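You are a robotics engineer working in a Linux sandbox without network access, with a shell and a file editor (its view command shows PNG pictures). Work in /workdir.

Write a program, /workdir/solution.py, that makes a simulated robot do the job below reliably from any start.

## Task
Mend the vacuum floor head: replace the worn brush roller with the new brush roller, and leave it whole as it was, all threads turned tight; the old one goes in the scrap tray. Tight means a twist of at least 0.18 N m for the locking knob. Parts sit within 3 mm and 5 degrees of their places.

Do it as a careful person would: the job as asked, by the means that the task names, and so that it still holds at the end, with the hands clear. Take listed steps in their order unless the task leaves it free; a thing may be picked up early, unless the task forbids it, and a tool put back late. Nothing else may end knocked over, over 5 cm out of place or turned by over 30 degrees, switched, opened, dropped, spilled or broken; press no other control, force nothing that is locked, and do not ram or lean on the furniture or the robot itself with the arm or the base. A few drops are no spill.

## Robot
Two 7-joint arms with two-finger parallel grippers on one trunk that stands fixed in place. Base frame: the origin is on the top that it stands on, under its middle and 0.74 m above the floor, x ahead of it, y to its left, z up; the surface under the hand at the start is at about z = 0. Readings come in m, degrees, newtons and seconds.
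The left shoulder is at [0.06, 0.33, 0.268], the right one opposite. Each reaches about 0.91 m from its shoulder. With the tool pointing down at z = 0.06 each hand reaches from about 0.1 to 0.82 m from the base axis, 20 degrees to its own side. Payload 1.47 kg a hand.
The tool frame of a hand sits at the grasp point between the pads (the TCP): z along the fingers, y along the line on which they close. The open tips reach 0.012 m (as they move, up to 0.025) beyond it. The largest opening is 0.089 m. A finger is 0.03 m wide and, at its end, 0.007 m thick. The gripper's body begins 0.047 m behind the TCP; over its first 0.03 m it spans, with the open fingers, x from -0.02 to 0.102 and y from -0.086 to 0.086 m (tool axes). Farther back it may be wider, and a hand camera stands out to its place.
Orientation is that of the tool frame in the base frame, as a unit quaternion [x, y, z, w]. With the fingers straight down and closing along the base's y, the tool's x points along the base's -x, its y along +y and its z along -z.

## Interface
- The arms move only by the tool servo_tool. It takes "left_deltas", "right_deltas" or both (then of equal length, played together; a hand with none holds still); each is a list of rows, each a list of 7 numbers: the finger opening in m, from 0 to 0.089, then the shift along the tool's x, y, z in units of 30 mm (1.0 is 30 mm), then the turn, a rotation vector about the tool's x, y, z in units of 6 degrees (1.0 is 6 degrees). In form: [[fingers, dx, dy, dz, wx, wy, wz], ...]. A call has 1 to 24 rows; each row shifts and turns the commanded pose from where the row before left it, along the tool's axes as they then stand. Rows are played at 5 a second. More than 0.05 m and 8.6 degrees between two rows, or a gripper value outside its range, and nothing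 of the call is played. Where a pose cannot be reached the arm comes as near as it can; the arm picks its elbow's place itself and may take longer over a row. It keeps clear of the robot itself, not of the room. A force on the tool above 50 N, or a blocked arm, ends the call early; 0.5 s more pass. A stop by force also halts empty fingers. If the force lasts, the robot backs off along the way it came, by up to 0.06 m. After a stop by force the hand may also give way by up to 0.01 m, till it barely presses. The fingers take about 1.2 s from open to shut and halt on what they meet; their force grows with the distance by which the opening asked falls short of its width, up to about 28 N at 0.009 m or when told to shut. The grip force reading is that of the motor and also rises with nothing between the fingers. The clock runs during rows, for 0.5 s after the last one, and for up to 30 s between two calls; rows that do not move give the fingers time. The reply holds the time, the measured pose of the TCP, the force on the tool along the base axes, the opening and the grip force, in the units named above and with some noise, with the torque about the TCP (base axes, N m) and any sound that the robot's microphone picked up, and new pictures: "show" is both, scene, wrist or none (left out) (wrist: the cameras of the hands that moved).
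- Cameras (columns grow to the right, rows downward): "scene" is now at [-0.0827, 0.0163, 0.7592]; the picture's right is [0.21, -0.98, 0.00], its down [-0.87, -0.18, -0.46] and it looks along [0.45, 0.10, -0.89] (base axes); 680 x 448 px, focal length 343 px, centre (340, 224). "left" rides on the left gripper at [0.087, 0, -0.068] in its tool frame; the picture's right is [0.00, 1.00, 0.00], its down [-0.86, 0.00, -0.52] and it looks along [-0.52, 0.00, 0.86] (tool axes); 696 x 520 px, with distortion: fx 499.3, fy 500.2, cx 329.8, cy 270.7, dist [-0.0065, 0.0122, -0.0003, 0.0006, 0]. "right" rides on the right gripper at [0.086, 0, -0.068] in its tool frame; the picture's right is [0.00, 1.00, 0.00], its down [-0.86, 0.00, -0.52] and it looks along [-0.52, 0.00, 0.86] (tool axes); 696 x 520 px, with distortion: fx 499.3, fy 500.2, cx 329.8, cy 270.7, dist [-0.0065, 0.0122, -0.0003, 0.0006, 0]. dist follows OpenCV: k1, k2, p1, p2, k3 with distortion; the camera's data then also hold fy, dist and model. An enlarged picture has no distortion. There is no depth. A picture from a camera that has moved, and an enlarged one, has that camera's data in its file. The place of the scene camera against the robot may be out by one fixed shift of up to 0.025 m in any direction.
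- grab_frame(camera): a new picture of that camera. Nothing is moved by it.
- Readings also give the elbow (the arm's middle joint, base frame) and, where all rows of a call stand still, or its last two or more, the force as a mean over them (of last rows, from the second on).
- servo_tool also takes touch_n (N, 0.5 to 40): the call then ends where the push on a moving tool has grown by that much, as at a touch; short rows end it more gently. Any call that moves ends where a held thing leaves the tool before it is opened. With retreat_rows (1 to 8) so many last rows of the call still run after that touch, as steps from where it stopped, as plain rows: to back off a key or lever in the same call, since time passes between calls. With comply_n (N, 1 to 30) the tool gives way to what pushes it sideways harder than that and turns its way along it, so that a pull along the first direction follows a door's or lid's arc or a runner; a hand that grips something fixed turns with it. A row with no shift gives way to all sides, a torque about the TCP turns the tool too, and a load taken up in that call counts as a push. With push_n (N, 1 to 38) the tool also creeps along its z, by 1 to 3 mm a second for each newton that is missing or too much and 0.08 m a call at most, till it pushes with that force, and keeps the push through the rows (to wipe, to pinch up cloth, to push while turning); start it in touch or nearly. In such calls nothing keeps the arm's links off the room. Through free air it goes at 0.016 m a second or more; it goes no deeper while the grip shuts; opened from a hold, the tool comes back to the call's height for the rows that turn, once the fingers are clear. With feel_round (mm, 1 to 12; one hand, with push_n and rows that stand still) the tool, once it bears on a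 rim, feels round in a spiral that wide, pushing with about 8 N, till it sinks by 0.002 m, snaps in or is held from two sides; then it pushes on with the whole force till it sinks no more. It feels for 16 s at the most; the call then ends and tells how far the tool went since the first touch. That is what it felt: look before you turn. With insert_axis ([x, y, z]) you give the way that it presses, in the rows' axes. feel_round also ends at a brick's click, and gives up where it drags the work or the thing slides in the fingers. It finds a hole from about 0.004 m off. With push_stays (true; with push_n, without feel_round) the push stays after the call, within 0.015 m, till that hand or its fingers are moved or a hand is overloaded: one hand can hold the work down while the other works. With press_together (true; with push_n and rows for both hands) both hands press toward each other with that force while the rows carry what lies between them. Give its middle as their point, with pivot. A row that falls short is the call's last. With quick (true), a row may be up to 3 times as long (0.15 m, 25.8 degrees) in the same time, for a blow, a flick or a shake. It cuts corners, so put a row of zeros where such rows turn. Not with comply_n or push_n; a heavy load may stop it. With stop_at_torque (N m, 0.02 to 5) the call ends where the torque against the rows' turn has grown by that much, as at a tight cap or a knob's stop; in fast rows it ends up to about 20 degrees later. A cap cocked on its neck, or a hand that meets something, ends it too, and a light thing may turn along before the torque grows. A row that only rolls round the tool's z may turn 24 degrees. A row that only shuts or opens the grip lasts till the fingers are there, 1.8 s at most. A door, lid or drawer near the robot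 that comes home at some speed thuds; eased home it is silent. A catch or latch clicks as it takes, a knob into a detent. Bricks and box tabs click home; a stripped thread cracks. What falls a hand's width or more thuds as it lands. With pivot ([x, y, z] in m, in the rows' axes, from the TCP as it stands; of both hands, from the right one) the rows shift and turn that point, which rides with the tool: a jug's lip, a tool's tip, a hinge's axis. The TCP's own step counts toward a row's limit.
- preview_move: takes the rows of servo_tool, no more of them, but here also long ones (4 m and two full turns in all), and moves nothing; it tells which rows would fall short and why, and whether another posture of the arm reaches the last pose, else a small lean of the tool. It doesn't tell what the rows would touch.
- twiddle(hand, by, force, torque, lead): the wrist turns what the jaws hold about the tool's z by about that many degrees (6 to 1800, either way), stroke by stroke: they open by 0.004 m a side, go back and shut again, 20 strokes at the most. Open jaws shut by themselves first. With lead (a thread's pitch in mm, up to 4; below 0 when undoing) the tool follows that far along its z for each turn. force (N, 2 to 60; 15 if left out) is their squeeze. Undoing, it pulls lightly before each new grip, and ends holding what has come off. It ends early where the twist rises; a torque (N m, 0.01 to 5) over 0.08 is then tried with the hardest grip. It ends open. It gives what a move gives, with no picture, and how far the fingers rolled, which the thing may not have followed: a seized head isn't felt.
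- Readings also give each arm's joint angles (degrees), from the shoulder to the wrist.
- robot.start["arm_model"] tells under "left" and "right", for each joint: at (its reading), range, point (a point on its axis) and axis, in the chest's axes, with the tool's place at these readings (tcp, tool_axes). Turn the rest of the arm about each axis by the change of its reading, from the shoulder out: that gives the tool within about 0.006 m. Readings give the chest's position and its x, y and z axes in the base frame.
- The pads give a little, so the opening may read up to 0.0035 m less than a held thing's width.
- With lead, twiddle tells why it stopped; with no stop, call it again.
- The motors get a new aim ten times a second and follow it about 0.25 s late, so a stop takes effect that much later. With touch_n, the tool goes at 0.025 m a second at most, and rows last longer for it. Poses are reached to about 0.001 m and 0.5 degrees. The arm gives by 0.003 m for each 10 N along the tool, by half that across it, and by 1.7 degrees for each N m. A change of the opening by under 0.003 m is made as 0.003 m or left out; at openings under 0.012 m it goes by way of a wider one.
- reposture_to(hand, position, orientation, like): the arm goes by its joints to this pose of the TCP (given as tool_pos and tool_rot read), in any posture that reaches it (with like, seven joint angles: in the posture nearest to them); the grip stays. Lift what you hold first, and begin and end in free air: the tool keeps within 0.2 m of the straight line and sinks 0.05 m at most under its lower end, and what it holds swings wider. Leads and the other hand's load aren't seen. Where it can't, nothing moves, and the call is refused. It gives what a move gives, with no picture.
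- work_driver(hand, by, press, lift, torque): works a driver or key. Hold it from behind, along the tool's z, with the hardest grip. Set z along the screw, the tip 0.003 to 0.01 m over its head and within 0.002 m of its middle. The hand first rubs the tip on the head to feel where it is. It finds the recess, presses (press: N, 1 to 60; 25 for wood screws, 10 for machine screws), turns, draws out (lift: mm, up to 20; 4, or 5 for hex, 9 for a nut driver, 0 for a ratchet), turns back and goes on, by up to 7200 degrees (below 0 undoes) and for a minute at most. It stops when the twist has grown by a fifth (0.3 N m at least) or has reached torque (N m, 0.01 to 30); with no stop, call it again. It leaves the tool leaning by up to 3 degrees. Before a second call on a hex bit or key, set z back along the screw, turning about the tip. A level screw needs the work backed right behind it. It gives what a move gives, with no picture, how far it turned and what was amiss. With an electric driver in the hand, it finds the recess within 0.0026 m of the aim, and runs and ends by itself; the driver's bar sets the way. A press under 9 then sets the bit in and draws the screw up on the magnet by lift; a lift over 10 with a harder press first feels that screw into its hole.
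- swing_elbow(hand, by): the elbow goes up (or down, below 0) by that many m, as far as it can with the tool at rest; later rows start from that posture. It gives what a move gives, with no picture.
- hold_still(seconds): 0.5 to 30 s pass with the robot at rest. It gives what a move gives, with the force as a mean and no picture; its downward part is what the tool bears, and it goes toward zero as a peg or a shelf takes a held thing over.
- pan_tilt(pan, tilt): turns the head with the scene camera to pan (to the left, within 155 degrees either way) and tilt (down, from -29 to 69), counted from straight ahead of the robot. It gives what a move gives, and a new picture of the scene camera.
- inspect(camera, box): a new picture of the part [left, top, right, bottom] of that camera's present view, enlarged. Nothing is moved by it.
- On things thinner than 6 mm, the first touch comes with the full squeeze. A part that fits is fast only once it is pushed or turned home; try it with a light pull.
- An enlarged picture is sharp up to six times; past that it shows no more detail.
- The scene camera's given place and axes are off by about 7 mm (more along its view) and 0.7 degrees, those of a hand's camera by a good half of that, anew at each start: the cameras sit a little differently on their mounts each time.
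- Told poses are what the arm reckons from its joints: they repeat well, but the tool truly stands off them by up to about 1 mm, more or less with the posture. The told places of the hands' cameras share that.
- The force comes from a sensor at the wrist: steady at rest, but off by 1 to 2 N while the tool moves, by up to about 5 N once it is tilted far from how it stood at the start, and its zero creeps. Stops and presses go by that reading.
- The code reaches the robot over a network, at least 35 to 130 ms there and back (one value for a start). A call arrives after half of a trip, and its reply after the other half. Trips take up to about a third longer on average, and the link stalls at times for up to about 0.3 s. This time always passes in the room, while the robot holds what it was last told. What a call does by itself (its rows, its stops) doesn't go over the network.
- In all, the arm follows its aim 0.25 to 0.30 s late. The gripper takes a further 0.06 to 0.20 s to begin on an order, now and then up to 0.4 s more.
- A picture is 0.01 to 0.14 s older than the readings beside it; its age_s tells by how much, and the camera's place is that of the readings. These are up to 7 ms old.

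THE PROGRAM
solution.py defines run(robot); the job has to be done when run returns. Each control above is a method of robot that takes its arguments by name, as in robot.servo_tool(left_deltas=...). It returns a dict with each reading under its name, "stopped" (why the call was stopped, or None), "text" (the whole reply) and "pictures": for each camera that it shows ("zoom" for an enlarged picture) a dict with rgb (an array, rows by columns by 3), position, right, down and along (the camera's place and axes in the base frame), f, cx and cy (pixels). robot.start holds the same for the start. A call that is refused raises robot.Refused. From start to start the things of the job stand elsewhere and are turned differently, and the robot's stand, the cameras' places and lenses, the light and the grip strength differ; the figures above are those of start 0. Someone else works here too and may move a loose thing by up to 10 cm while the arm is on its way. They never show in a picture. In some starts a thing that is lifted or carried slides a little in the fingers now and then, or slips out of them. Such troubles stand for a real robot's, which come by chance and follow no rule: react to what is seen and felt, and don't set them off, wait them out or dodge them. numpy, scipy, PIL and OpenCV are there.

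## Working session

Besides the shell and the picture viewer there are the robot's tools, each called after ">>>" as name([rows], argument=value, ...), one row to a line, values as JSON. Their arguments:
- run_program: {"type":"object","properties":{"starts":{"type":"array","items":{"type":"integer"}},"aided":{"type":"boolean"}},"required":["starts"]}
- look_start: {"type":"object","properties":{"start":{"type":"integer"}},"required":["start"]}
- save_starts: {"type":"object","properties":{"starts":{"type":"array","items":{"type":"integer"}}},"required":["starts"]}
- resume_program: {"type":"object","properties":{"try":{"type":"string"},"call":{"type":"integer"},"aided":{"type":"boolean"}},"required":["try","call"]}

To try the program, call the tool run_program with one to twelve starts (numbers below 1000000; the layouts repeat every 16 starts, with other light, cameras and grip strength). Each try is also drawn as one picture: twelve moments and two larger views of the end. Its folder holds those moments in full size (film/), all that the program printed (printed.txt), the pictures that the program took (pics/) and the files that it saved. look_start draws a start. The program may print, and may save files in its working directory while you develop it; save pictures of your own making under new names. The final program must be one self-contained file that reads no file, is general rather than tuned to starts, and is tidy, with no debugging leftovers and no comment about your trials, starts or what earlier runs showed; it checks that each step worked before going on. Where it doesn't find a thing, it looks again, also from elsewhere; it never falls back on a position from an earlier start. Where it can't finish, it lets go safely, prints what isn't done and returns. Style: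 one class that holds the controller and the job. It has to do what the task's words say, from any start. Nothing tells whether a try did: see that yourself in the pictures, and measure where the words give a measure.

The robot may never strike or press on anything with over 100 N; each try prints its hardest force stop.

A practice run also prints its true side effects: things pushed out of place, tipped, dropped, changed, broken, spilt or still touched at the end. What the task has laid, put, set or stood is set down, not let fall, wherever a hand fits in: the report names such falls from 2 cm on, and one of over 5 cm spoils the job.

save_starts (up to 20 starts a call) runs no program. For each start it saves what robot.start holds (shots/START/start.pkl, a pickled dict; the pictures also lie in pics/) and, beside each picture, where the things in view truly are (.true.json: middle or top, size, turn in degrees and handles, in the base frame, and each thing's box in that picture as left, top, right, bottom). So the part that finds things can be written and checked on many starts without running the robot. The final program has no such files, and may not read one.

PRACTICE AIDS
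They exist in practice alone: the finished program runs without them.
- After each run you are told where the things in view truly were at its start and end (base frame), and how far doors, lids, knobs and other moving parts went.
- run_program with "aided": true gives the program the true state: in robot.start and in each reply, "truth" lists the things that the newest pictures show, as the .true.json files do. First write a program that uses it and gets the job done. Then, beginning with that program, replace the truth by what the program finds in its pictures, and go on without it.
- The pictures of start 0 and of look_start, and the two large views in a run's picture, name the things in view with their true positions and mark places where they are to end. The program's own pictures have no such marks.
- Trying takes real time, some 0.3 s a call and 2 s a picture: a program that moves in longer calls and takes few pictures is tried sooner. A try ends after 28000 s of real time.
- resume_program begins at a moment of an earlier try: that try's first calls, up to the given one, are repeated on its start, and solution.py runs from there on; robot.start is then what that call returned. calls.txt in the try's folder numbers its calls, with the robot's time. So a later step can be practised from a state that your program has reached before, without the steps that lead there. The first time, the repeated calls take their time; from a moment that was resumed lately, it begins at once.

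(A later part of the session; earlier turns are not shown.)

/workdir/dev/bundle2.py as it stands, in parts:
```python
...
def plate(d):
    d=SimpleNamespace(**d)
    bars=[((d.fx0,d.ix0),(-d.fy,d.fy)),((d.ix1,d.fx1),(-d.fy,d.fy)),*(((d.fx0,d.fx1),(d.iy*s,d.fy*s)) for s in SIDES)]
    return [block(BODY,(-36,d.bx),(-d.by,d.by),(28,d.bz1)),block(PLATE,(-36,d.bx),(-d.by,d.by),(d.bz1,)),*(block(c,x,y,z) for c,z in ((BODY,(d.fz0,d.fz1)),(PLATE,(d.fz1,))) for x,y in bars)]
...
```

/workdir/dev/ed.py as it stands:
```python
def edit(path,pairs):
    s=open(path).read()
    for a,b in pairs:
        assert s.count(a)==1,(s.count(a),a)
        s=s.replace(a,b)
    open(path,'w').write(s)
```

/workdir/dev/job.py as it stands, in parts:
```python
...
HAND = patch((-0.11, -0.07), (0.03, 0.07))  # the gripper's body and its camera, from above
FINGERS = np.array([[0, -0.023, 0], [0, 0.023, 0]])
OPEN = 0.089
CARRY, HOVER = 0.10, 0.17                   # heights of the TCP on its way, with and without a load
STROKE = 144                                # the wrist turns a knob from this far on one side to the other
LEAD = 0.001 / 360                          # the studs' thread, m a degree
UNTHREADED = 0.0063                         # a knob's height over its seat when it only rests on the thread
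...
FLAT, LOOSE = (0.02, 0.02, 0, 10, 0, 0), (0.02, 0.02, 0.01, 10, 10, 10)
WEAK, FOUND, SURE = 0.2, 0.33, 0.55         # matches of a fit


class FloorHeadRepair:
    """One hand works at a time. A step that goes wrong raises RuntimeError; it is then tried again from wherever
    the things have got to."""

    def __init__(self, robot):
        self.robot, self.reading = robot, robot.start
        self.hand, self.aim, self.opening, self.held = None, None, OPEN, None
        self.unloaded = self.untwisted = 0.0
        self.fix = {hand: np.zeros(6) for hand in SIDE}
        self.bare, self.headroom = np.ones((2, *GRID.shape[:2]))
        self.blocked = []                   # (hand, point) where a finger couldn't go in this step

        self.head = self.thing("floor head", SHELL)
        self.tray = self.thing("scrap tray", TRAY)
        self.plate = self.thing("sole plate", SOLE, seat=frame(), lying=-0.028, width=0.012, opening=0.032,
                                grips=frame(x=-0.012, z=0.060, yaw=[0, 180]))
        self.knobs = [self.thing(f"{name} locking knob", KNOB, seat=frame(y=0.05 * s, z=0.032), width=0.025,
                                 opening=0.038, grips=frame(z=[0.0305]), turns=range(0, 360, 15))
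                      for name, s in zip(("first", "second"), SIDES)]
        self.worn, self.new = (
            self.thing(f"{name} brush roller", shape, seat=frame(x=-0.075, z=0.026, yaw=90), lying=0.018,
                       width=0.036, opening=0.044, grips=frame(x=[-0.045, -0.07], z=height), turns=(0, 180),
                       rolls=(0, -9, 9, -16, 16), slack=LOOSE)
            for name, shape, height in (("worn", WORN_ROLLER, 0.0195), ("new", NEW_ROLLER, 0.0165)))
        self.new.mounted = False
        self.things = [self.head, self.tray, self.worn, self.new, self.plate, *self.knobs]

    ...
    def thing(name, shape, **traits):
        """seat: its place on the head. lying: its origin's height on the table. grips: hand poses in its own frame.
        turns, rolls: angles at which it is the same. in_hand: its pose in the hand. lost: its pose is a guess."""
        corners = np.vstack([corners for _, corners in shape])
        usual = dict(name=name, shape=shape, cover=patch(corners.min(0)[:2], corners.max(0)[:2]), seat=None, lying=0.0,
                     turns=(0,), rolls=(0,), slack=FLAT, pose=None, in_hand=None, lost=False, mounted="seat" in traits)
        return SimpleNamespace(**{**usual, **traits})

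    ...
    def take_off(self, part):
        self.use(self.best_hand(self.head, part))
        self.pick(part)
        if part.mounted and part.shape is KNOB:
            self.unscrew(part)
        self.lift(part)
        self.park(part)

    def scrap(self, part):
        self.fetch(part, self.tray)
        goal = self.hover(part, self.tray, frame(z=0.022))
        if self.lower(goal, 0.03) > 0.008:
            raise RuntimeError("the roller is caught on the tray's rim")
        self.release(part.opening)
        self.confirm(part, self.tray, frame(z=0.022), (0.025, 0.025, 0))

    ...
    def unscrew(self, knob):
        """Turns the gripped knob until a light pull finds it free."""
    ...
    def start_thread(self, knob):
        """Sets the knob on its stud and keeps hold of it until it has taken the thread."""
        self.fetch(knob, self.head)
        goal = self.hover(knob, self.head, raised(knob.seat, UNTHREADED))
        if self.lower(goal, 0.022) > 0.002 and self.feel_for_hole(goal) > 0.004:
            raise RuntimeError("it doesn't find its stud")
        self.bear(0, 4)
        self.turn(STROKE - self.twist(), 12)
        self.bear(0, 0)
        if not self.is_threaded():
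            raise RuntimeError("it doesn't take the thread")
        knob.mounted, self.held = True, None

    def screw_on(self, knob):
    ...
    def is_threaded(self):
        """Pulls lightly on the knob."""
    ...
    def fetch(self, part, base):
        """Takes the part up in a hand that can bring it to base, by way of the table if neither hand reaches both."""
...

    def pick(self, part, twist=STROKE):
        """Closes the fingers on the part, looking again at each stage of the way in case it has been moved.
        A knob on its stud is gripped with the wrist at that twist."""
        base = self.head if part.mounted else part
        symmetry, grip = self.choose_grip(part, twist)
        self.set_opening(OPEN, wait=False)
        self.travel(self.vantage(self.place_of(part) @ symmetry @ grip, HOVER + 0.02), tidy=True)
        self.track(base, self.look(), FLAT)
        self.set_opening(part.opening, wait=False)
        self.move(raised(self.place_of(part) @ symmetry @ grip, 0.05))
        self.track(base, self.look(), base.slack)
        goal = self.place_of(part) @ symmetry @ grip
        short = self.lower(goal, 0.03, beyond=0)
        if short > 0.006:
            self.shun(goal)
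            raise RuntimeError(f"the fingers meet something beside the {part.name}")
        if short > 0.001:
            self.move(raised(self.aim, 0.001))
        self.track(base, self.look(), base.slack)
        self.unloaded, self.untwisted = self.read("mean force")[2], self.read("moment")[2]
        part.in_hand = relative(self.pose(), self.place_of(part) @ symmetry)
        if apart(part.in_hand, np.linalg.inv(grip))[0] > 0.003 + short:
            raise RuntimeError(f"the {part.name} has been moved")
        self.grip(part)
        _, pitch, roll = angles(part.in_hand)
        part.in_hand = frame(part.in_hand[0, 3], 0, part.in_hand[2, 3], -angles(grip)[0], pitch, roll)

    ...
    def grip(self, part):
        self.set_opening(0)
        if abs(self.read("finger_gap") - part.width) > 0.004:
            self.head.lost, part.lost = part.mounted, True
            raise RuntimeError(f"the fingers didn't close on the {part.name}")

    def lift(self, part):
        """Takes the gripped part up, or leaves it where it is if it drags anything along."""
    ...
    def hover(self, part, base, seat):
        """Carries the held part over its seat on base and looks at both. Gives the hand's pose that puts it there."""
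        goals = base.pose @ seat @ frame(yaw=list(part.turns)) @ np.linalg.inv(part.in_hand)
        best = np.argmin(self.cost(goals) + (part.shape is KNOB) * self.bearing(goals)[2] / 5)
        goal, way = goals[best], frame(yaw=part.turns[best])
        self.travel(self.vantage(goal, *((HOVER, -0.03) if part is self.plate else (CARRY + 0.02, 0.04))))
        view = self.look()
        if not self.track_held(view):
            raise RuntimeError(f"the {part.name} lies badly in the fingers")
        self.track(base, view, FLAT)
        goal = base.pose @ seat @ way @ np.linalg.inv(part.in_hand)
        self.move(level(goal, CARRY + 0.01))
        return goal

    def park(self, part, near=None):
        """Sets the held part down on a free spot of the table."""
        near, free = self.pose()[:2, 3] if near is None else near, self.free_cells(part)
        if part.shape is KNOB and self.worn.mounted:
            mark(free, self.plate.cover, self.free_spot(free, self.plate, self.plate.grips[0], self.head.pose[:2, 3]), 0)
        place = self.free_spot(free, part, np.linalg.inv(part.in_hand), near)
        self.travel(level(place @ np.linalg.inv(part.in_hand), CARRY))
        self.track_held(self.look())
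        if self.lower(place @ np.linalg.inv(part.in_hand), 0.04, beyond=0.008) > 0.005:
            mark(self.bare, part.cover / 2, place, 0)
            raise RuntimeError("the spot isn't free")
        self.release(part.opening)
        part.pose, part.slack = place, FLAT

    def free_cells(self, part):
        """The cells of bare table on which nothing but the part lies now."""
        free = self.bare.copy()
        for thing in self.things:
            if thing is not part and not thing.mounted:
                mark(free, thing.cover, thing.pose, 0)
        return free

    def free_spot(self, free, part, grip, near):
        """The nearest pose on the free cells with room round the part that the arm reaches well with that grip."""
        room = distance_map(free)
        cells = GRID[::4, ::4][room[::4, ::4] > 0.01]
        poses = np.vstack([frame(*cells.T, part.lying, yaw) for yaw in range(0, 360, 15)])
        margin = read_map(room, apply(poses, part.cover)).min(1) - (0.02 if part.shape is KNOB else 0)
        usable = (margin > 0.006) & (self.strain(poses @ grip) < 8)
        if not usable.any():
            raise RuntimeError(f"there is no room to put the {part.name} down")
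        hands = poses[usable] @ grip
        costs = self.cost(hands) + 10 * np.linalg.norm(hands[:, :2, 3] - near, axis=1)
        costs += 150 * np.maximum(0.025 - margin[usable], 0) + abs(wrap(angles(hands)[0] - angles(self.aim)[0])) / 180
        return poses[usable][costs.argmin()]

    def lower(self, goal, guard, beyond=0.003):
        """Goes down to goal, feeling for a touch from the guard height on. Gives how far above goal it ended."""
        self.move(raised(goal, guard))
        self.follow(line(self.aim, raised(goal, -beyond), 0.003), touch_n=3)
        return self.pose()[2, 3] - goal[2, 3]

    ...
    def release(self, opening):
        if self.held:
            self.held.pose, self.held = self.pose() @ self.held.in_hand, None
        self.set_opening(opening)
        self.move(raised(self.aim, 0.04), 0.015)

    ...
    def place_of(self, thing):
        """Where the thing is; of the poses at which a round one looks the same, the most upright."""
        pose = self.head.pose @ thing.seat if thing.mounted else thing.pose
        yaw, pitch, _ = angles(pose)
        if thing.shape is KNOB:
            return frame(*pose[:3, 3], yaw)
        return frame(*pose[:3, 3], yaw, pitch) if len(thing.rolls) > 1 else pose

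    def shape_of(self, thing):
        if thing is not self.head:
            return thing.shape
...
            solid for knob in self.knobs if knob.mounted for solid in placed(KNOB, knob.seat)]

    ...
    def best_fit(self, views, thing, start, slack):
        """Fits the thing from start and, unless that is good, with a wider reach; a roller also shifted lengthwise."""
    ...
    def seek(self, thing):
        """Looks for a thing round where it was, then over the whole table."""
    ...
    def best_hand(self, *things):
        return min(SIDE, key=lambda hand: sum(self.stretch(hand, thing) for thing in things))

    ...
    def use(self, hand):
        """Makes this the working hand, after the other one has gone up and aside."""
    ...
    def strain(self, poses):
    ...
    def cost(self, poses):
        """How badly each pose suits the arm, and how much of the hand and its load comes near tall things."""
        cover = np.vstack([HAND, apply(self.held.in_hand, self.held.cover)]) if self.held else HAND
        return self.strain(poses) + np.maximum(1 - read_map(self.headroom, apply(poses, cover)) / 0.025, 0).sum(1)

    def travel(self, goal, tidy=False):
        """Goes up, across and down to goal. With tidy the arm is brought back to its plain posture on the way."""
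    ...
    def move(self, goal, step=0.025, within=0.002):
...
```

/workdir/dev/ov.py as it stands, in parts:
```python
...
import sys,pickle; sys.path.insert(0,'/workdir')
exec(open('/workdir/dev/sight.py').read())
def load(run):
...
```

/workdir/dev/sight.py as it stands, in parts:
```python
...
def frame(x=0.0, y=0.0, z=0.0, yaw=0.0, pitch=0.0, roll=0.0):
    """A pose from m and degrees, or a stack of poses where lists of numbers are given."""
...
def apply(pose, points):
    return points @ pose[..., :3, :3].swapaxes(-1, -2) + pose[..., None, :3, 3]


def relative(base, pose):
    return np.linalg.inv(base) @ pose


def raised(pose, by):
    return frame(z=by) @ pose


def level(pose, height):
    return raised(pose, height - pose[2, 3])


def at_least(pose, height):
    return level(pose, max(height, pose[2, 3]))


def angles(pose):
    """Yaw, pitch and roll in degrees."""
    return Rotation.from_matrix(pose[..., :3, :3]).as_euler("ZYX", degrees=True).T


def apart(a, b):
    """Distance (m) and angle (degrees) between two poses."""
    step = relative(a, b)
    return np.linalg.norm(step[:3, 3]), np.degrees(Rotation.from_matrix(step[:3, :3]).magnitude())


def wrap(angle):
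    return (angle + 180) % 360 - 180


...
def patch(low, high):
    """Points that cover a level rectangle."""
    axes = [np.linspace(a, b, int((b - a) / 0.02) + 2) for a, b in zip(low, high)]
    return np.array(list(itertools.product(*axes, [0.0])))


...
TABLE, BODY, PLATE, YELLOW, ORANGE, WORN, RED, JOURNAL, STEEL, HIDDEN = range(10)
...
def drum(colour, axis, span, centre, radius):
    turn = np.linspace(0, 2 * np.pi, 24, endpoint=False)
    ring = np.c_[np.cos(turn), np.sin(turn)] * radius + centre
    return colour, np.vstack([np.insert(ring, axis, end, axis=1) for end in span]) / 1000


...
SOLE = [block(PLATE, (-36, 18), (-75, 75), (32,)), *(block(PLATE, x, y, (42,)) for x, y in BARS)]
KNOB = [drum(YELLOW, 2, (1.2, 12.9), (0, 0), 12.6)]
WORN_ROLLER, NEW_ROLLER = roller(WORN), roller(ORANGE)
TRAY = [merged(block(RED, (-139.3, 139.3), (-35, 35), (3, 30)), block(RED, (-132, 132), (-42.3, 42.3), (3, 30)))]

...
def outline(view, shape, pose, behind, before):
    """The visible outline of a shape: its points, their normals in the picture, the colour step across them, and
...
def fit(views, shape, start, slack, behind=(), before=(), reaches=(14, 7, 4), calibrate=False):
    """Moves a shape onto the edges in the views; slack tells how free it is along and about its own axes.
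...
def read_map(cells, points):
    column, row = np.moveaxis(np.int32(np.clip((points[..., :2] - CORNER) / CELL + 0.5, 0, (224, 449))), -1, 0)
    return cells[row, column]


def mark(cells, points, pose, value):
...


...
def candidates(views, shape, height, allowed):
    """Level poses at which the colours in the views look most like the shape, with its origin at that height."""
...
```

```bash
cd /workdir && sed -n 400,700p dev/job.py; cat dev/log.py dev/build.sh dev/off.py dev/xd.py
```

```text
    def look_at(self, point, twist, distance, aside=0.0):
        """A view of the point from that distance with the wrist at about that twist."""
        turns, pitches, sides = np.array(list(itertools.product((0, -25, 25), (0, 10, 20, -8), SIDES))).T
        poses = (frame(*point, self.heading(point[:2]) - 180 - twist + turns, pitches)
                 @ frame(0.087 - 0.44 * distance, aside * sides, 0.9 * distance - 0.068))
        self.set_opening(OPEN, wait=False)
        self.travel(poses[np.argmin(self.cost(poses) + abs(turns) / 40 + abs(pitches - 5) / 20 - sides / 2)])
        return self.look()

    def vantage(self, goal, height, back=0.04):
        """A pose over goal, set back as far as there is room, so that the camera sees what lies under the hand."""
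        poses = level(goal, height) @ frame(x=[-back, -back / 2, 0])
        return poses[np.argmin(self.cost(poses) + (0, 3, 8))]

    def survey(self):
        """Views of the whole table, from somewhat different places each time."""
        views, shift = [], np.random.default_rng(int(self.reading["time_s"])).uniform(-0.03, 0.03)
        for hand, y in (("right", 0.47), ("left", 0.08), ("left", 0.27), ("left", 0.47), ("right", 0.27), ("right", 0.08)):
            self.use(hand)
            self.move(at_least(self.aim, 0.33))
            self.travel(frame(0.39 + shift, SIDE[hand] * y, 0.45, 180, 20), tidy=True)
            views.append(self.look())
        return views

    def map_table(self, views):
        """bare: the cells of free table. headroom: each cell's distance from anything taller than the head."""
        self.bare, low = np.zeros((2, *GRID.shape[:2]), np.uint8)
        for view in views:
            table, contrast = split_table(view)
            flat = cv2.morphologyEx(table | (contrast[..., 1] > 0.25), cv2.MORPH_OPEN, np.ones((9, 9)))
            for cells, image, height in ((self.bare, table, 0.0), (low, flat, 0.07)):
                laid, shown = from_above(view, image, height)
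                cells |= laid & shown
        for thing in (self.head, self.tray, self.new):
            mark(low, np.vstack([corners for _, corners in thing.shape]), thing.pose, 1)
        low = cv2.morphologyEx(cv2.morphologyEx(low, cv2.MORPH_CLOSE, np.ones((9, 9))), cv2.MORPH_OPEN, np.ones((9, 9)))
        for foot in (*SHOULDER.values(), (0, 0)):
            distance = np.linalg.norm(GRID - foot, axis=2)
            low[distance < 0.065] = self.bare[distance < 0.1] = 0
        self.headroom = distance_map(low)

    def place_of(self, thing):
        """Where the thing is; of the poses at which a round one looks the same, the most upright."""
        pose = self.head.pose @ thing.seat if thing.mounted else thing.pose
        yaw, pitch, _ = angles(pose)
        if thing.shape is KNOB:
            return frame(*pose[:3, 3], yaw)
        return frame(*pose[:3, 3], yaw, pitch) if len(thing.rolls) > 1 else pose

    def shape_of(self, thing):
        if thing is not self.head:
            return thing.shape
        return SHELL + (SOLE_RIM + SOLE if self.plate.mounted else STUDS) + [
            solid for knob in self.knobs if knob.mounted for solid in placed(KNOB, knob.seat)]

    def fit_thing(self, views, thing, start, slack, **options):
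        """Fits the thing in its surroundings: the loose parts come in front of the head and the tray."""
        if self.held:
            self.held.pose = self.pose() @ self.held.in_hand
        others = [other for other in self.things if other is not thing and other.pose is not None and not other.mounted
                  and (other.seat is None) != (thing.seat is None)]
        solids = [solid for other in others for solid in placed(self.shape_of(other), other.pose)]
        behind, before = ([], solids) if thing.seat is None else (solids, [])
        slack = np.multiply(slack, (1, 1, 1, 0, 0, 0) if thing.shape is KNOB else (1, 1, 1, 1, 1, len(thing.rolls) == 1))
        return fit(views, self.shape_of(thing), start, slack, behind, before, **options)

    def best_fit(self, views, thing, start, slack):
        """Fits the thing from start and, unless that is good, with a wider reach; a roller also shifted lengthwise."""
        pose, match = self.fit_thing(views, thing, start, slack)
        for shift in (0, -0.012, 0.012, -0.026, 0.026, -0.045, 0.045)[:7 if len(thing.rolls) > 1 else 1]:
            if match < 0.7:
                wider = self.fit_thing(views, thing, start @ frame(x=shift), slack, reaches=(36, 18, 8, 4))
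                pose, match = max((pose, match), wider, key=lambda result: result[1])
        return pose, match

    def track(self, thing, view, slack):
        """Brings the thing's pose up to date. It must be about where it was; if just there, a weak match will do."""
        pose, match = self.best_fit([view], thing, thing.pose, slack)
        thing.lost = match < (FOUND if apart(pose, thing.pose)[0] > 0.003 else WEAK)
        if thing.lost:
            raise RuntimeError(f"the {thing.name} isn't where it was")
        thing.pose = pose

    def track_held(self, view):
        """Notes it if the held part has slid in the fingers."""
        part = self.held
        pose, match = self.best_fit([view], part, self.pose() @ part.in_hand, (0.01, 0.001, 0.01, 0, 5, 0))
        in_hand = relative(self.pose(), pose)
        distance, angle = apart(part.in_hand, in_hand)
        if match > SURE and (distance > 0.002 or angle > 1.5):
            part.in_hand = in_hand
        return match > WEAK

    def confirm(self, part, base, seat, tolerance):
        """Checks from above that the part that was just let go lies in its seat, along the axes with a tolerance."""
        part.lost, part.slack = True, LOOSE
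        self.set_opening(OPEN, wait=False)
        self.move(self.vantage(self.aim, HOVER + 0.02))
        view = self.look()
        self.track(base, view, FLAT)
        pose, match = self.best_fit([view], part, base.pose @ seat, (*tolerance, 5, 0, 0))
        if match < FOUND or (abs(relative(base.pose @ seat, pose)[:3, 3]) > np.add(tolerance, 1e-6)).any():
            raise RuntimeError(f"the {part.name} doesn't sit in its place")
        part.pose, part.lost = base.pose @ seat, False

    def seek(self, thing):
        """Looks for a thing round where it was, then over the whole table."""
        self.use(self.best_hand(thing))
        views = [self.look_at(np.r_[self.place_of(thing)[:2, 3], 0.02], twist, 0.36) for twist in (-40, 40)]
        if not self.search(views, thing) and not self.search(self.survey(), thing):
            raise RuntimeError(f"the {thing.name} is not to be seen")
        if thing.seat is not None:
            x, y, z = abs(relative(self.head.pose @ thing.seat, thing.pose)[:3, 3])
            thing.mounted = max(x, y) < 0.004 and z < (0.009 if thing.shape is KNOB else 0.004)

    def search(self, views, thing):
        """Finds the thing anywhere in the views, lying on the table or on the head."""
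        heights, slack = ((0,), FLAT) if thing.seat is None else ((0, 0.03), LOOSE)
        starts = [start for height in heights
                  for start in candidates(views, self.shape_of(thing), thing.lying + height, self.headroom > 0)]
        if thing.lost:
            starts.append(thing.pose if thing.seat is None else self.head.pose @ thing.seat)
        results = [self.best_fit(views, thing, start, slack) for start in starts]
        for twin in self.knobs:
            if thing.shape is KNOB and twin is not thing:
                results = [result for result in results if apart(result[0], self.place_of(twin))[0] > 0.015]
        pose, match = max(results, key=lambda result: result[1], default=(None, 0))
        if match >= FOUND:
            thing.pose, thing.slack, thing.lost = pose, slack, False
        return match >= FOUND

    def calibrate(self, hand):
        """Finds where the hand's camera truly sits, from views of the head from four sides."""
        if self.stretch(hand, self.head) > 0.27:
            return
        self.use(hand)
        point = apply(self.head.pose, np.array([[-0.035, 0, 0.03]]))[0]
        views = [self.look_at(point, *place)
                 for place in ((-130, 0.28, 0.07), (-45, 0.21, -0.05), (45, 0.28, -0.07), (130, 0.21, 0.05))]
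        self.head.pose, match = self.fit_thing(views, self.head, self.head.pose, FLAT, reaches=(24, 14, 7, 4, 4), calibrate=True)
        if match < 0.62:
            self.head.lost, self.fix[hand][:] = True, 0
            raise RuntimeError("the views of the head don't agree")

    # -------------------------------------------------------------------------------------------------- moving

    def best_hand(self, *things):
        return min(SIDE, key=lambda hand: sum(self.stretch(hand, thing) for thing in things))

    def stretch(self, hand, thing):
        """How far the thing lies from the middle of the hand's range; more near the other arm and after failures."""
        place = self.place_of(thing)[:2, 3]
        own, other = np.linalg.norm(place - SHOULDER[hand] * [[1, 1], [1, -1]], axis=1)
        failures = sum(which == hand and np.linalg.norm(place - spot) < 0.12 for which, spot in self.blocked)
        return abs(own - 0.44) + 4 * max(0.22 - other, 0) + 0.03 * failures

    def shun(self, pose):
        self.blocked += [(self.hand, finger[:2]) for finger in apply(pose, FINGERS)]

    def use(self, hand):
        """Makes this the working hand, after the other one has gone up and aside."""
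        if hand == self.hand:
            return
        if self.hand:
            self.set_opening(OPEN, wait=False)
            self.travel(REST[self.hand], tidy=True)
        self.hand, self.opening = hand, OPEN
        self.aim = self.pose() if hand else None

    def heading(self, place):
        away = place - SHOULDER[self.hand]
        return np.degrees(np.arctan2(away[..., 1], away[..., 0]))

    def bearing(self, poses):
        """The wrist's distance and heading from the shoulder, and its twist, with the arm in its plain posture."""
        wrist = poses[..., :2, 3] + WRIST * poses[..., :2, 2]
        heading = self.heading(wrist)
        return np.linalg.norm(wrist - SHOULDER[self.hand], axis=-1), heading, wrap(heading - angles(poses)[0] - 180)

    def strain(self, poses):
        radius, heading, twist = self.bearing(poses)
        tcp, camera = poses[..., :2, 3], poses[..., :2, 3] - 0.087 * poses[..., :2, 0]
        other_arm, trunk = (np.minimum(np.linalg.norm(tcp - foot, axis=-1), np.linalg.norm(camera - foot, axis=-1) + 0.05)
                            for foot in (SHOULDER[self.hand] * (1, -1), 0))
        excess = [(0.25 - radius) / 0.025, (radius - 0.6) / 0.04, (abs(twist) - 110) / 15, (abs(heading) - 100) / 10,
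                  (0.28 - other_arm) / 0.02, (0.19 - trunk) / 0.025]
        fingers = apply(poses, FINGERS)[..., :2]
        blocked = sum((np.linalg.norm(fingers - spot, axis=-1) < 0.012).sum(-1) for _, spot in self.blocked)
        return (np.maximum(excess, 0) ** 2).sum(0) + 15 * blocked

    def cost(self, poses):
        """How badly each pose suits the arm, and how much of the hand and its load comes near tall things."""
        cover = np.vstack([HAND, apply(self.held.in_hand, self.held.cover)]) if self.held else HAND
        return self.strain(poses) + np.maximum(1 - read_map(self.headroom, apply(poses, cover)) / 0.025, 0).sum(1)

    def travel(self, goal, tidy=False):
        """Goes up, across and down to goal. With tidy the arm is brought back to its plain posture on the way."""
        height = CARRY if self.held else HOVER
        start, end = (at_least(pose, height) for pose in (self.aim, goal))
        self.move(start)
        self.follow(self.route(start, end))
        if tidy or not self.held and not self.is_at(end):
            self.reposture(end)
        self.move(goal)

    def route(self, start, end):
        """The best of some bent ways across, turning early or late, and always the way round that the wrist allows."""
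        (_, heading_a, twist_a), (_, heading_b, twist_b) = self.bearing(start), self.bearing(end)
        a, b = (np.r_[pose[:3, 3], angles(pose)] for pose in (start, end))
        b[3] = a[3] + (heading_b - heading_a) - (twist_b - twist_a)
        t = np.linspace(0, 1, 25)[:, None]
        ways = []
        for bend in itertools.product((0, -0.08, 0.08, -0.16, 0.16), repeat=2):
            places = a[:3] + t * (b[:3] - a[:3]) + 4 * t * (1 - t) * np.r_[bend, 0]
            for share in (t, np.clip(2 * t, 0, 1), np.clip(2 * t - 1, 0, 1), np.clip(3 * t - 1, 0, 1)):
                poses = frame(*places.T, *(a[3:] + share * (b[3:] - a[3:])).T)
                ways.append((self.cost(poses).mean() + 4 * np.linalg.norm(bend) + 0.1 * (share is not t), poses))
        poses = min(ways, key=lambda way: way[0])[1]
        fine = [pose for before, after in zip(poses, poses[1:]) for pose in line(before, after, 0.006, 1.5)]
        path = [start]
        for pose, following in zip(fine, fine[1:]):
            distance, angle = apart(path[-1], following)
            if distance > (0.025 if self.held else 0.04) or angle > 8.4:
                path.append(pose)
        return path[1:] + [end]

    def reposture(self, pose):
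        _, heading, twist = self.bearing(pose)
        plain = [-SIDE[self.hand] * float(heading), 0, 0, 120, 0, 60, -SIDE[self.hand] * float(twist)]
        turn = Rotation.from_matrix((pose @ FLIP)[:3, :3]).as_quat().tolist()
        try:
            self.reading = self.robot.reposture_to(hand=self.hand, position=pose[:3, 3].tolist(), orientation=turn, like=plain)
        except self.robot.Refused:
            return
        self.aim = self.pose() if self.reading["stopped"] else pose
        if self.reading["stopped"]:
            raise RuntimeError(self.reading["stopped"])

    def move(self, goal, step=0.025, within=0.002):
        """A straight move through free air, made good if the hand doesn't arrive. High up, near the goal will do."""
        for tolerance in (within, 0.002, 0.002):
            if not np.allclose(self.aim, goal, atol=1e-6):
                self.follow(line(self.aim, goal, step))
            if not self.is_at(goal, tolerance):
                self.follow([goal] * 2)
            if self.is_at(goal, tolerance):
                return
            if np.linalg.norm(self.read("contact_force")) > 5:
                raise RuntimeError("the hand is held up on its way")
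            self.aim = self.pose()
        if self.aim[2, 3] < CARRY - 0.005 or apart(self.aim, goal)[0] > 0.05:
            self.shun(goal)
            raise RuntimeError("the hand doesn't get there")

    def is_at(self, goal, tolerance=0.002):
        distance, angle = apart(self.pose(), goal)
        return distance < tolerance and angle < 1

    def set_opening(self, opening, wait=True):
        self.opening = opening
        if wait:
            self.follow([self.aim])

    def follow(self, poses, **options):
        """Plays a row to each pose. Tells whether a touch or torque that was asked for ended it early."""
        for first in range(0, len(poses), 24):
            rows = []
            for pose in poses[first:first + 24]:
                step = relative(self.aim @ FLIP, pose @ FLIP)
                turn = Rotation.from_matrix(step[:3, :3]).as_rotvec(degrees=True)
                rows.append(np.r_[self.opening, step[:3, 3] / 0.03, turn / 6].round(6).tolist())
                self.aim = pose
            self.reading = self.robot.servo_tool(**{f"{self.hand}_deltas": rows}, **options)
            stop = self.reading["stopped"]
            if stop or "push_n" in options:
                self.aim = self.pose()
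            if self.held and (self.read("finger_gap") < self.held.width - 0.005 or "left the tool" in (stop or "")):
                part, self.held = self.held, None
                part.pose, part.lost = self.pose() @ part.in_hand, True
                raise RuntimeError(f"the {part.name} slipped out of the fingers")
            if stop and not options.keys() & {"touch_n", "stop_at_torque", "feel_round"}:
                raise RuntimeError(stop)
            if stop:
                return True
        return False

    def read(self, name):
        return self.reading[f"{self.hand}_{name}"]

    def pose(self):
        tool = frame(*self.read("tool_pos"))
        tool[:3, :3] = Rotation.from_quat(self.read("tool_rot")).as_matrix()
        return tool @ FLIP


def run(robot):
    FloorHeadRepair(robot).run()


# ======== dev logging ========
import sys, pickle, traceback, time as _time
_job_run = run
def _fmt(p):
    return '(%.1f %.1f %.1f|%.1f %.1f %.1f)' % (*(p[:3, 3] * 1000), *angles(p))
_last = [(), ()]; _fit = fit
def fit(views, shape, start, slack, behind=(), before=(), **k):
    _last[:] = behind, before
    return _fit(views, shape, start, slack, behind, before, **k)
class _Proxy:
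    def __init__(s, r):
        s.r = r; s.start = r.start; s.Refused = r.Refused; s.n = 0; s.job = None; s.truth = {}; s.drops = 0; s.rng = np.random.default_rng(int(r.start['pictures']['scene']['rgb'].sum()) if 'scene' in r.start.get('pictures', {}) else 0)
    def __getattr__(s, name):
        def call(**k):
            J = s.job; key = f'{J.hand}_deltas'; drop = False
            if 'DROP' in globals() and J.held and list(k) == [key] and s.drops < DROP[1] and J.held.name.endswith(DROP[2]):
                r = k[key]; length = sum(np.linalg.norm(x[1:4]) * 0.03 for x in r)
                if J.pose()[2, 3] > 0.055 and s.rng.random() < DROP[0] * (length + 0.05 * (length > 0.02)):
                    i = s.rng.integers(len(r)); k = {key: (r[:i] + [[0.06, *x[1:]] for x in r[i:i + 2]] + [[0.06, 0, 0, 0, 0, 0, 0]] * 2)[:24]}; drop = True; s.drops += 1
                    print('DROP', J.held.name)
            try: rep = getattr(s.r, name)(**k)
            except s.Refused as e: print('REFUSED', name, str(e)[:150]); raise
            if drop: rep['stopped'] = 'the held thing left the tool'
            s.n += 1; h = s.job.hand
            rows = k.get(f'{h}_deltas', [])
            o = {a: b for a, b in k.items() if a in ('touch_n', 'push_n', 'stop_at_torque', 'feel_round', 'show')}
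            p = frame(*rep[h + '_tool_pos']); p[:3, :3] = Rotation.from_quat(rep[h + '_tool_rot']).as_matrix(); p = p @ FLIP
            e = apart(p, s.job.aim) if name == 'servo_tool' else (0, 0)
            print(f"    #{s.n} t{rep['time_s']} {h[0]} {name[:5]} n{len(rows)} {o or ''} {_fmt(p)} e{e[0]*1000:.1f}/{e[1]:.1f} F{rep[h+'_contact_force']} Mz{rep[h+'_moment'][2]} g{rep[h+'_finger_gap']} J3,7 {rep[h+'_joint angles'][2]},{rep[h+'_joint angles'][6]} {(rep['stopped'] or '')[:90]}")
            if 'short' in rep['text'] or 'reach' in rep['text'] or 'sound' in rep['text'] or 'heard' in rep['text']: print('      TEXT', [l for l in rep['text'].split('\n') if any(w in l for w in ('short', 'reach', 'sound', 'heard'))])
            if 'show' in k:
                s.truth = [t for t in rep.get('truth', []) if 'centre' in t]
                s.pics.append(dict(n=s.n, hand=h, pic={a: (cv2.imencode('.png', b)[1] if a == 'rgb' else b) for a, b in rep['pictures'][h].items()}, pose=p, gap=rep[h + '_finger_gap'], truth=s.truth, fix=s.job.fix[h].copy()))
            return rep
        return call
def run(robot):
    out = sys.stdout; sys.stdout = open('log.txt', 'w', buffering=1)
    px = _Proxy(robot); px.pics = []; fits = []; J = FloorHeadRepair(px); px.job = J
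    def trace(name):
        f = getattr(J, name)
        def g(*a, **k):
            print('>', name, *[x.name for x in a if hasattr(x, 'name')], *[x for x in a if isinstance(x, str)]); r = f(*a, **k)
            if name in ('is_threaded', 'twist_tight'): print('  ->', r)
            if name in ('lower', 'feel_for_hole'): print('  short %.1f' % (r * 1000))
            if name in ('offset',): print('  offset', np.round(r * 1000, 1))
            if name == 'calibrate': print('  fix', np.round(J.fix[a[0]] * [1000, 1000, 1000, 1, 1, 1], 1))
            if name in ('pick', 'track_held'): t = a[0] if name == 'pick' else J.held; print('  in_hand', _fmt(t.in_hand))
            if name == 'map_table': cv2.imwrite('map.png', np.uint8(np.dstack([J.bare * 200, np.minimum(J.headroom / 0.025, 1) * 120, J.bare * 0]))[::-1, ::-1].transpose(1, 0, 2))
            return r
        setattr(J, name, g)
    for n in ('attempt', 'pick', 'park', 'hover', 'lower', 'confirm', 'seek', 'calibrate', 'let_go', 'track_held', 'map_table', 'unscrew', 'feel_for_hole', 'survey', 'lift', 'twist_tight', 'is_threaded', 'release'): trace(n)
    states = []; at = J.attempt; keys = ('pose', 'in_hand', 'lost', 'mounted', 'slack')
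    def attempt(name, step, thing, **k):
        i = len(states)
        if 'STATE' in globals():
            S = pickle.loads(STATE)
            if i < S['i']: states.append(None); return True
            if i == S['i']:
                J.__dict__.update(S['job']); [t.__dict__.update(d) for t, d in zip(J.things, S['things'])]; J.aim = J.pose() if J.hand else None
        states.append(pickle.loads(pickle.dumps(dict(i=i, n=px.n, name=name, job={k: getattr(J, k) for k in ('hand', 'opening', 'fix', 'bare', 'headroom', 'blocked')}, things=[{k: getattr(t, k) for k in keys} for t in J.things]))))
        pickle.dump(states, open('states.pkl', 'wb'))
        if 'STOP' in globals() and i >= STOP: raise SystemExit
        return at(name, step, thing, **k)
    J.attempt = attempt
    ft = J.fit_thing
    def fit_thing(views, thing, start, slack, **k):
        p, m = ft(views, thing, start, slack, **k)
        c = {'floor head': (-.0126, 0, .024), 'sole plate': (-.046, 0, .037)}.get(thing.name, (0, 0, .007 if thing.shape is KNOB else .015 if thing.shape is TRAY else 0))
        c = apply(p, np.array([c]))[0]; T = [t for t in px.truth if t['name'].endswith(thing.name.replace('first ', '').replace('second ', ''))]
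        e = min((c - t['centre'] for t in T), key=np.linalg.norm) * 1000 if T else None
        print(f"  fit {thing.name} v{len(views)} m{m:.2f} {_fmt(p)} moved {apart(start, p)[0]*1000:.1f}", '' if e is None else f'err {np.round(e, 1)}')
        fits.append(dict(n=px.n, name=thing.name, nv=len(views), start=start, pose=p, match=m, shape=J.shape_of(thing), fix=views[0].fix.copy(), behind=_last[0], before=_last[1]))
        return p, m
    J.fit_thing = fit_thing
    try:
        go(J, px) if "go" in globals() else J.run()
        if 'AUDIT' in globals():
            for knob in J.knobs:
                if not knob.mounted: continue
                J.use(J.best_hand(J.head, knob)); J.pick(knob, 0); T = []
                J.bear(0, 12)
                for _ in range(9): J.bear(-3, 13); T.append(round(J.untwisted - J.read('moment')[2], 2))
                J.ease(); J.release(knob.opening); print('  AUDIT', T)
    except SystemExit: pass
    except Exception:
        traceback.print_exc(file=sys.stdout)
    finally:
        pickle.dump((px.pics, fits), open('log.pkl', 'wb')); sys.stdout.close(); sys.stdout = out
        L = [l for l in open('log.txt') if not l.startswith((' ', '>'))]
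        print(''.join(l[:150].rstrip() + '\n' for l in L[-3:]) if 'go' not in globals() else '')
if [ "$1" = final ]; then cat dev/sight.py dev/job.py > solution.py; else cat dev/sight.py dev/job.py dev/log.py $1 > solution.py; fi; python3 -c "import solution"
"""offline job object: J,pics,fits=offline(run,step)"""
import sys,pickle; sys.path.insert(0,'/workdir/dev')
from ov import *
exec(open('/workdir/dev/job.py').read())
def offline(run,step):
    pics,fits=load(run); S=pickle.load(open(f'/workdir/runs/{run}/states.pkl','rb'))[step]
    J=FloorHeadRepair(SimpleNamespace(start={},Refused=KeyError)); J.__dict__.update(S['job']); [t.__dict__.update(d) for t,d in zip(J.things,S['things'])]
    return J,{q['n']:q for q in pics},fits
def fmt(p): return '(%.1f %.1f %.1f|%.1f %.1f %.1f)' % (*(p[:3, 3] * 1000), *angles(p))
DROP=(0.6,3,('knob','roller','plate'))
AUDIT=1
```

```bash
cd /workdir && cp dev/job.py dev/job_028.bak && cp dev/sight.py dev/sight_028.bak && cat dev/ed.py dev/ov.py dev/sum.py dev/state.py && cat > /tmp/ed1.py <<'EOF'
import sys; sys.path.insert(0,'/workdir/dev')
from ed import edit
edit('/workdir/dev/sight.py',[
("""KNOB = [drum(YELLOW, 2, (1.2, 12.9), (0, 0), 12.6)]
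""","""KNOB = [drum(YELLOW, 2, (1.2, 12.9), (0, 0), 12.6)]
KNOB_ON_RIM = [drum(YELLOW, 0, (-5.8, 5.8), (0, 0), 12.6)]
"""),
])
edit('/workdir/dev/job.py',[
("""FINGERS = np.array([[0, -0.023, 0], [0, 0.023, 0]])
""","""FINGERS = np.array([[0, -0.023, 0], [0, 0.023, 0]])
SWING = np.vstack([patch((-0.12, -0.08), (0.12, 0.08)), patch((0.12, -0.04), (0.24, 0.04))])  # a hand that tips a knob
"""),
("""STROKE = 144 ""","""DEEPEST = 0.0455                            # with the TCP any lower, the fingers land on the roller trough's walls
STROKE = 144 """),
("""WEAK, FOUND, SURE = 0.2, 0.33, 0.55         # matches of a fit
""","""WEAK, FOUND, SURE = 0.2, 0.33, 0.55         # matches of a fit
ON_FACE = dict(shape=KNOB, lying=0.0, grips=frame(z=[0.0305]), turns=range(0, 360, 15), axes=(1, 1, 1, 0, 0, 0),
               jolts=frame(x=[0]))
ON_RIM = dict(shape=KNOB_ON_RIM, lying=0.0125, grips=frame(z=[0.0235]), turns=(0, 180), axes=(1, 1, 1, 1, 0, 0),
              jolts=frame(yaw=[0, 45, 90, 135]))
"""),
("""        self.knobs = [self.thing(f"{name} locking knob", KNOB, seat=frame(y=0.05 * s, z=0.032), width=0.025,
                                 opening=0.038, grips=frame(z=[0.0305]), turns=range(0, 360, 15))
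""","""        self.knobs = [self.thing(f"{name} locking knob", **ON_FACE, postures=(ON_FACE, ON_RIM), is_knob=True,
                                 seat=frame(y=0.05 * s, z=0.032), width=0.025, opening=0.038, upside_down=False)
"""),
("""                       width=0.036, opening=0.044, grips=frame(x=[-0.045, -0.07], z=height), turns=(0, 180),
                       rolls=(0, -9, 9, -16, 16), slack=LOOSE)
            for name, shape, height in (("worn", WORN_ROLLER, 0.0195), ("new", NEW_ROLLER, 0.0165)))
        self.new.mounted = False
""","""                       width=0.036, opening=0.044, leeway=0.01, grips=frame(x=[-0.045, -0.07], z=0.0165),
                       turns=(0, 180), rolls=(0, -9, 9, -16, 16), axes=(1, 1, 1, 1, 1, 0),
                       jolts=frame(x=[0, -0.012, 0.012, -0.026, 0.026, -0.045, 0.045]))
            for name, shape in (("worn", WORN_ROLLER), ("new", NEW_ROLLER)))
        self.new.mounted, self.new.slack = False, LOOSE
"""),
("""        turns, rolls: angles at which it is the same. in_hand: its pose in the hand. lost: its pose is a guess.\"\"\"
""","""        turns, rolls: angles at which it is the same. axes: the shifts and turns that show in its outline.
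        jolts: further starts for a fit. in_hand: its pose in the hand. lost: its pose is a guess.\"\"\"
"""),
("""                     turns=(0,), rolls=(0,), slack=FLAT, pose=None, in_hand=None, lost=False, mounted="seat" in traits)
""","""                     turns=(0,), rolls=(0,), axes=1, jolts=frame(x=[0]), slack=FLAT, leeway=0.003, postures=({},),
                     is_knob=False, pose=None, in_hand=None, lost=False, mounted="seat" in traits)
"""),
("tries=8","tries=12"),
("""        if part.mounted and part.shape is KNOB:
            self.unscrew(part)""","""        if part.mounted and part.is_knob:
            self.unscrew(part)"""),
("""    def scrap(self, part):
        self.fetch(part, self.tray)
""","""    def scrap(self, part):
        ends = apply(relative(self.tray.pose, self.place_of(part)), np.array([[-0.1, 0, 0], [0.1, 0, 0]]))
        if (abs(ends) < (0.13, 0.03, 0.03)).all():
            return
        self.fetch(part, self.tray)
"""),
("""        self.fetch(knob, self.head)
        goal = self.hover(knob, self.head, raised(knob.seat, UNTHREADED))
""","""        if knob.upside_down or knob.shape is KNOB_ON_RIM:
            self.turn_over(knob)
        self.fetch(knob, self.head)
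        goal = self.hover(knob, self.head, raised(knob.seat, UNTHREADED))
"""),
("""        if not self.is_threaded():
            raise RuntimeError("it doesn't take the thread")
""","""        if not self.is_threaded():
            knob.upside_down = True
            raise RuntimeError("it doesn't take the thread")
"""),
("""    def pick(self, part, twist=STROKE):
""","""    def turn_over(self, knob):
        \"\"\"Tips a knob that has tumbled from its rim onto a face, or from one face by way of its rim onto the other.\"\"\"
        back, forward = (frame(pitch=pitch) @ frame(z=0.0235) for pitch in (-20, 62))
        self.use(self.best_hand(knob))
        spot = self.free_spot(self.free_cells(knob), SWING, [back, forward], knob.pose[:2, 3])
        self.pick(knob)
        self.lift(knob)
        self.set_down(knob, level(spot, knob.lying))
        knob.lost, knob.upside_down = True, False
        for middle in (0.008, 0.0135)[knob.shape is KNOB_ON_RIM:]:
            self.lower(raised(spot, middle) @ back, 0.03, beyond=0)
            self.grip(knob)
            self.move(raised(self.aim, 0.04))
            self.move(raised(spot, 0.05) @ forward)
            self.lower(raised(spot, 0.0135) @ forward, 0.015)
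            self.release(knob.opening)
            self.move(raised(spot, 0.07))
        self.seek(knob)
        if knob.shape is KNOB_ON_RIM:
            raise RuntimeError("it stays on its rim")

    def pick(self, part, twist=STROKE):
"""),
("""        goal = self.place_of(part) @ symmetry @ grip
        short =""","""        goal = at_least(self.place_of(part) @ symmetry @ grip, DEEPEST * part.mounted)
        short ="""),
("> 0.003 + short:","> part.leeway + short:"),
("""        if part.mounted and part.shape is KNOB:
            return frame(yaw""","""        if part.mounted and part.is_knob:
            return frame(yaw"""),
("(part.shape is KNOB) * self.bearing","part.is_knob * self.bearing"),
("""        if part.shape is KNOB and self.worn.mounted:
            mark(free, self.plate.cover, self.free_spot(free, self.plate, self.plate.grips[0], self.head.pose[:2, 3]), 0)
        place = self.free_spot(free, part, np.linalg.inv(part.in_hand), near)
        self.travel(""","""        if part.is_knob and self.worn.mounted:
            mark(free, self.plate.cover, self.free_spot(free, self.plate.cover, self.plate.grips[:1], self.head.pose[:2, 3]), 0)
        spot = self.free_spot(free, part.cover * (2.4 if part.is_knob else 1), [np.linalg.inv(part.in_hand)], near)
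        self.set_down(part, level(spot, part.lying))

    def set_down(self, part, place):
        self.travel("""),
("        part.pose, part.slack = place, FLAT\n","        part.pose = place\n"),
("""    def free_spot(self, free, part, grip, near):
        \"\"\"The nearest pose on the free cells with room round the part that the arm reaches well with that grip.\"\"\"
""","""    def free_spot(self, free, cover, grips, near):
        \"\"\"The nearest pose at which the cover has room on the free cells and the arm reaches the grips well.\"\"\"
"""),
("""        poses = np.vstack([frame(*cells.T, part.lying, yaw) for yaw in range(0, 360, 15)])
        margin = read_map(room, apply(poses, part.cover)).min(1) - (0.02 if part.shape is KNOB else 0)
        usable = (margin > 0.006) & (self.strain(poses @ grip) < 8)
        if not usable.any():
            raise RuntimeError(f"there is no room to put the {part.name} down")
        hands = poses[usable] @ grip
        costs = self.cost(hands) + 10 * np.linalg.norm(hands[:, :2, 3] - near, axis=1)
        costs += 150 * np.maximum(0.025 - margin[usable], 0) + abs(wrap(angles(hands)[0] - angles(self.aim)[0])) / 180
        return poses[usable][costs.argmin()]
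""","""        poses = np.vstack([frame(*cells.T, 0, yaw) for yaw in range(0, 360, 15)])
        poses = poses[sum(self.strain(poses @ grip) for grip in grips) < 8]
        margin = read_map(room, apply(poses, cover)).min(1)
        poses, margin = poses[margin > 0.006], margin[margin > 0.006]
        if not len(poses):
            raise RuntimeError("there is no room on the table")
        hands = poses @ grips[0]
        costs = sum(self.cost(poses @ grip) for grip in grips) + 10 * np.linalg.norm(hands[:, :2, 3] - near, axis=1)
        costs += 150 * np.maximum(0.025 - margin, 0) + abs(wrap(angles(hands)[0] - angles(self.aim)[0])) / 180
        return poses[costs.argmin()]
"""),
("""        if thing.shape is KNOB:
            return frame(*pose[:3, 3], yaw)""","""        if thing.is_knob:
            return frame(*pose[:3, 3], yaw)"""),
("""        slack = np.multiply(slack, (1, 1, 1, 0, 0, 0) if thing.shape is KNOB else (1, 1, 1, 1, 1, len(thing.rolls) == 1))
        return fit(views, self.shape_of(thing), start, slack, behind, before, **options)
""","""        return fit(views, self.shape_of(thing), start, np.multiply(slack, thing.axes), behind, before, **options)
"""),
("""with a wider reach; a roller also shifted lengthwise.""","""with a wider reach from each of its jolts."""),
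("""        for shift in (0, -0.012, 0.012, -0.026, 0.026, -0.045, 0.045)[:7 if len(thing.rolls) > 1 else 1]:
""","""        for jolt in thing.jolts:
"""),
("start @ frame(x=shift)","start @ jolt"),
("        part.lost, part.slack = True, LOOSE\n","        part.lost = True\n"),
("(0.009 if thing.shape is KNOB else 0.004)","(0.009 if thing.is_knob else 0.004)"),
("""        starts = [start for height in heights
                  for start in candidates(views, self.shape_of(thing), thing.lying + height, self.headroom > 0)]
        if thing.lost:
            starts.append(thing.pose if thing.seat is None else self.head.pose @ thing.seat)
        results = [self.best_fit(views, thing, start, slack) for start in starts]
        for twin in self.knobs:
            if thing.shape is KNOB and twin is not thing:
                results = [result for result in results if apart(result[0], self.place_of(twin))[0] > 0.015]
        pose, match = max(results, key=lambda result: result[1], default=(None, 0))
        if match >= FOUND:
            thing.pose, thing.slack, thing.lost = pose, slack, False
        return match >= FOUND
""","""        results = []
        for posture in thing.postures:
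            vars(thing).update(posture)
            starts = [start for height in heights
                      for start in candidates(views, self.shape_of(thing), thing.lying + height, self.headroom > 0)]
            if thing.lost:
                starts.append(thing.pose if thing.seat is None else self.head.pose @ thing.seat)
            results += [(*self.best_fit(views, thing, start, slack), posture) for start in starts]
        for twin in self.knobs:
            if thing.is_knob and twin is not thing:
                results = [result for result in results if apart(result[0], self.place_of(twin))[0] > 0.015]
        pose, match, posture = max(results, key=lambda result: result[1], default=(None, 0, None))
        if match >= FOUND:
            vars(thing).update(posture, pose=pose, lost=False)
        return match >= FOUND
"""),
])
EOF
python3 /tmp/ed1.py && sh dev/build.sh dev/xa.py
```

```text
def edit(path,pairs):
    s=open(path).read()
    for a,b in pairs:
        assert s.count(a)==1,(s.count(a),a)
        s=s.replace(a,b)
    open(path,'w').write(s)
"""python3 dev/ov.py run out n[:name] ...  overlays of the last fit that used picture n"""
import sys,pickle; sys.path.insert(0,'/workdir')
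exec(open('/workdir/dev/sight.py').read())
def load(run):
    pics,fits=pickle.load(open(f'/workdir/runs/{run}/log.pkl','rb'))
    for q in pics: q['pic']['rgb']=cv2.imdecode(q['pic']['rgb'],1)
    return pics,fits
def view_of(q,fix=None): return make_view(q['pic'],q['pose'],q['gap'],q['fix'].copy() if fix is None else fix)
def draw(v,shape,pose,behind=(),before=(),reach=4):
    im=np.uint8(v.rgb[...,::-1]).copy(); im=np.uint8(255*(im/255)**0.7)
    pts,nor,pix,found=find_edges(v,shape,pose,behind,before,reach)
    if len(pts):
        pr=project(v,apply(pose,pts)); e=((pr-pix)*nor).sum(1)
        for p,f,x in zip(pr,found,e):
            cv2.circle(im,tuple(np.int32(p*16)),22,(0,255,0) if f and abs(x)<1.2 else (0,255,255) if f and abs(x)<2.5 else (0,0,255),-1,cv2.LINE_AA,4)
    return im
def tile(ims,cols=2,scale=1):
    while len(ims)%cols: ims.append(ims[0]*0)
    m=np.vstack([np.hstack(ims[i:i+cols]) for i in range(0,len(ims),cols)])
    return cv2.resize(m,None,fx=scale,fy=scale,interpolation=cv2.INTER_AREA)
if __name__=='__main__':
    pics,fits=load(sys.argv[1]); ims=[]
    for a in sys.argv[3:]:
        n,_,name=a.partition(':'); n=int(n); i=[k for k,q in enumerate(pics) if q['n']==n][0]; q=pics[i]
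        F=[f for f in fits if f['n']>=n and name in f['name']]; F=[f for f in F if f['n']==F[0]['n']]
        f=max(F,key=lambda f:f['match']) if F else None
        v=view_of(q,f.get('fix') if f else None)
        im=draw(v,f['shape'],f['pose'],f.get('behind',()),f.get('before',())) if f else np.uint8(v.rgb[...,::-1]).copy()
        cv2.putText(im,f"{n} {f['name']} {f['match']:.2f}" if f else str(n),(5,20),0,0.6,(255,0,0),2); ims.append(im)
    cv2.imwrite(sys.argv[2],tile(ims,2 if len(ims)<5 else 3,1 if len(ims)<5 else 0.75))
"""python3 dev/sum.py RUN            outline
   python3 dev/sum.py RUN a b        all lines of calls a..b"""
import sys,re
L=open(f'/workdir/runs/{sys.argv[1]}/log.txt').read().split('\n'); n=0; t=0; out=[]
def short(l):
    for a,b in (('locking knob','K'),('brush roller','R'),('sole plate','plate'),('floor head','head'),('first ','1'),('second ','2'),('scrap tray','tray'),(' servo',''),("{'show': 'wrist'}",'L'),("'",''),('-0.0','0'),('.0 ',' '),('.0)',')'),(', ',' '),('While trying to','!!')): l=l.replace(a,b)
    l=re.sub(r'stopped in row (\d+) \(\w+ hand\):',r'STOP\1',l)
    return re.sub(' +',' ',l.strip())
if len(sys.argv)>2:
    a,b=int(sys.argv[2]),int(sys.argv[3])
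    for l in L:
        m=re.match(r'\s+#(\d+) t(\S+)',l)
        if m: n=int(m[1])
        if a<=n<=b: print(short(re.sub(r' t[\d.]+ ',' ',l))[:170])
else:
    line=''
    for l in L:
        m=re.match(r'\s+#(\d+) t(\S+) (\w)',l)
        if m: n=int(m[1]); t=m[2]; h=m[3]; continue
        s=short(l)
        if s.startswith('> attempt'): print(line); line=f'#{n} t{t} '+s[10:].split(' ',1)[-1][:28]+':'
        elif s.startswith('fit'):
            m=re.match(r'fit (.*) v(\d) m(\S+) .*?(err \[(.*)\])?$',s)
            if m[2]=='6' and float(m[3])<.33: continue
            line+=f" {m[1].replace(' ','')[:2]}{m[3][1:]}"
            if m[5] and float(m[3])>=.33:
                e=[float(x) for x in m[5].split()]
                if max(map(abs,e))>2: line+='['+' '.join('%.0f'%x for x in e)+']'
        elif s.startswith('>'):
            w=s.split()[1]
            if w in ('pick','park','hover','confirm','seek','unscrew','feel_for_hole','survey','twist_tight'): line+=f' {w[:5]}@{n}'
        elif s.startswith(('short','offset','fix')): line+=' '+s.replace('short ','s').replace('offset ','o')
        elif s.startswith('->'): line+=' '+s[3]
        elif s.startswith(('in_hand','TEXT')): pass
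        elif s: line+=f' \n   #{n} '+s[:150]+'\n     '
    print(line, f'END #{n} t{t}')
"""python3 dev/state.py RUN step [stop] -> dev/xs.py (resume at that step)"""
import sys,pickle,zlib,base64
S=pickle.load(open(f'/workdir/runs/{sys.argv[1]}/states.pkl','rb'))[int(sys.argv[2])]
open('/workdir/dev/xs.py','w').write(f"import zlib,base64\nSTATE=zlib.decompress(base64.b64decode({base64.b64encode(zlib.compress(pickle.dumps(S)))!r}))\n"+(f"STOP={sys.argv[3]}\n" if len(sys.argv)>3 else ''))
print(S['name'],'call',S['n'])
```

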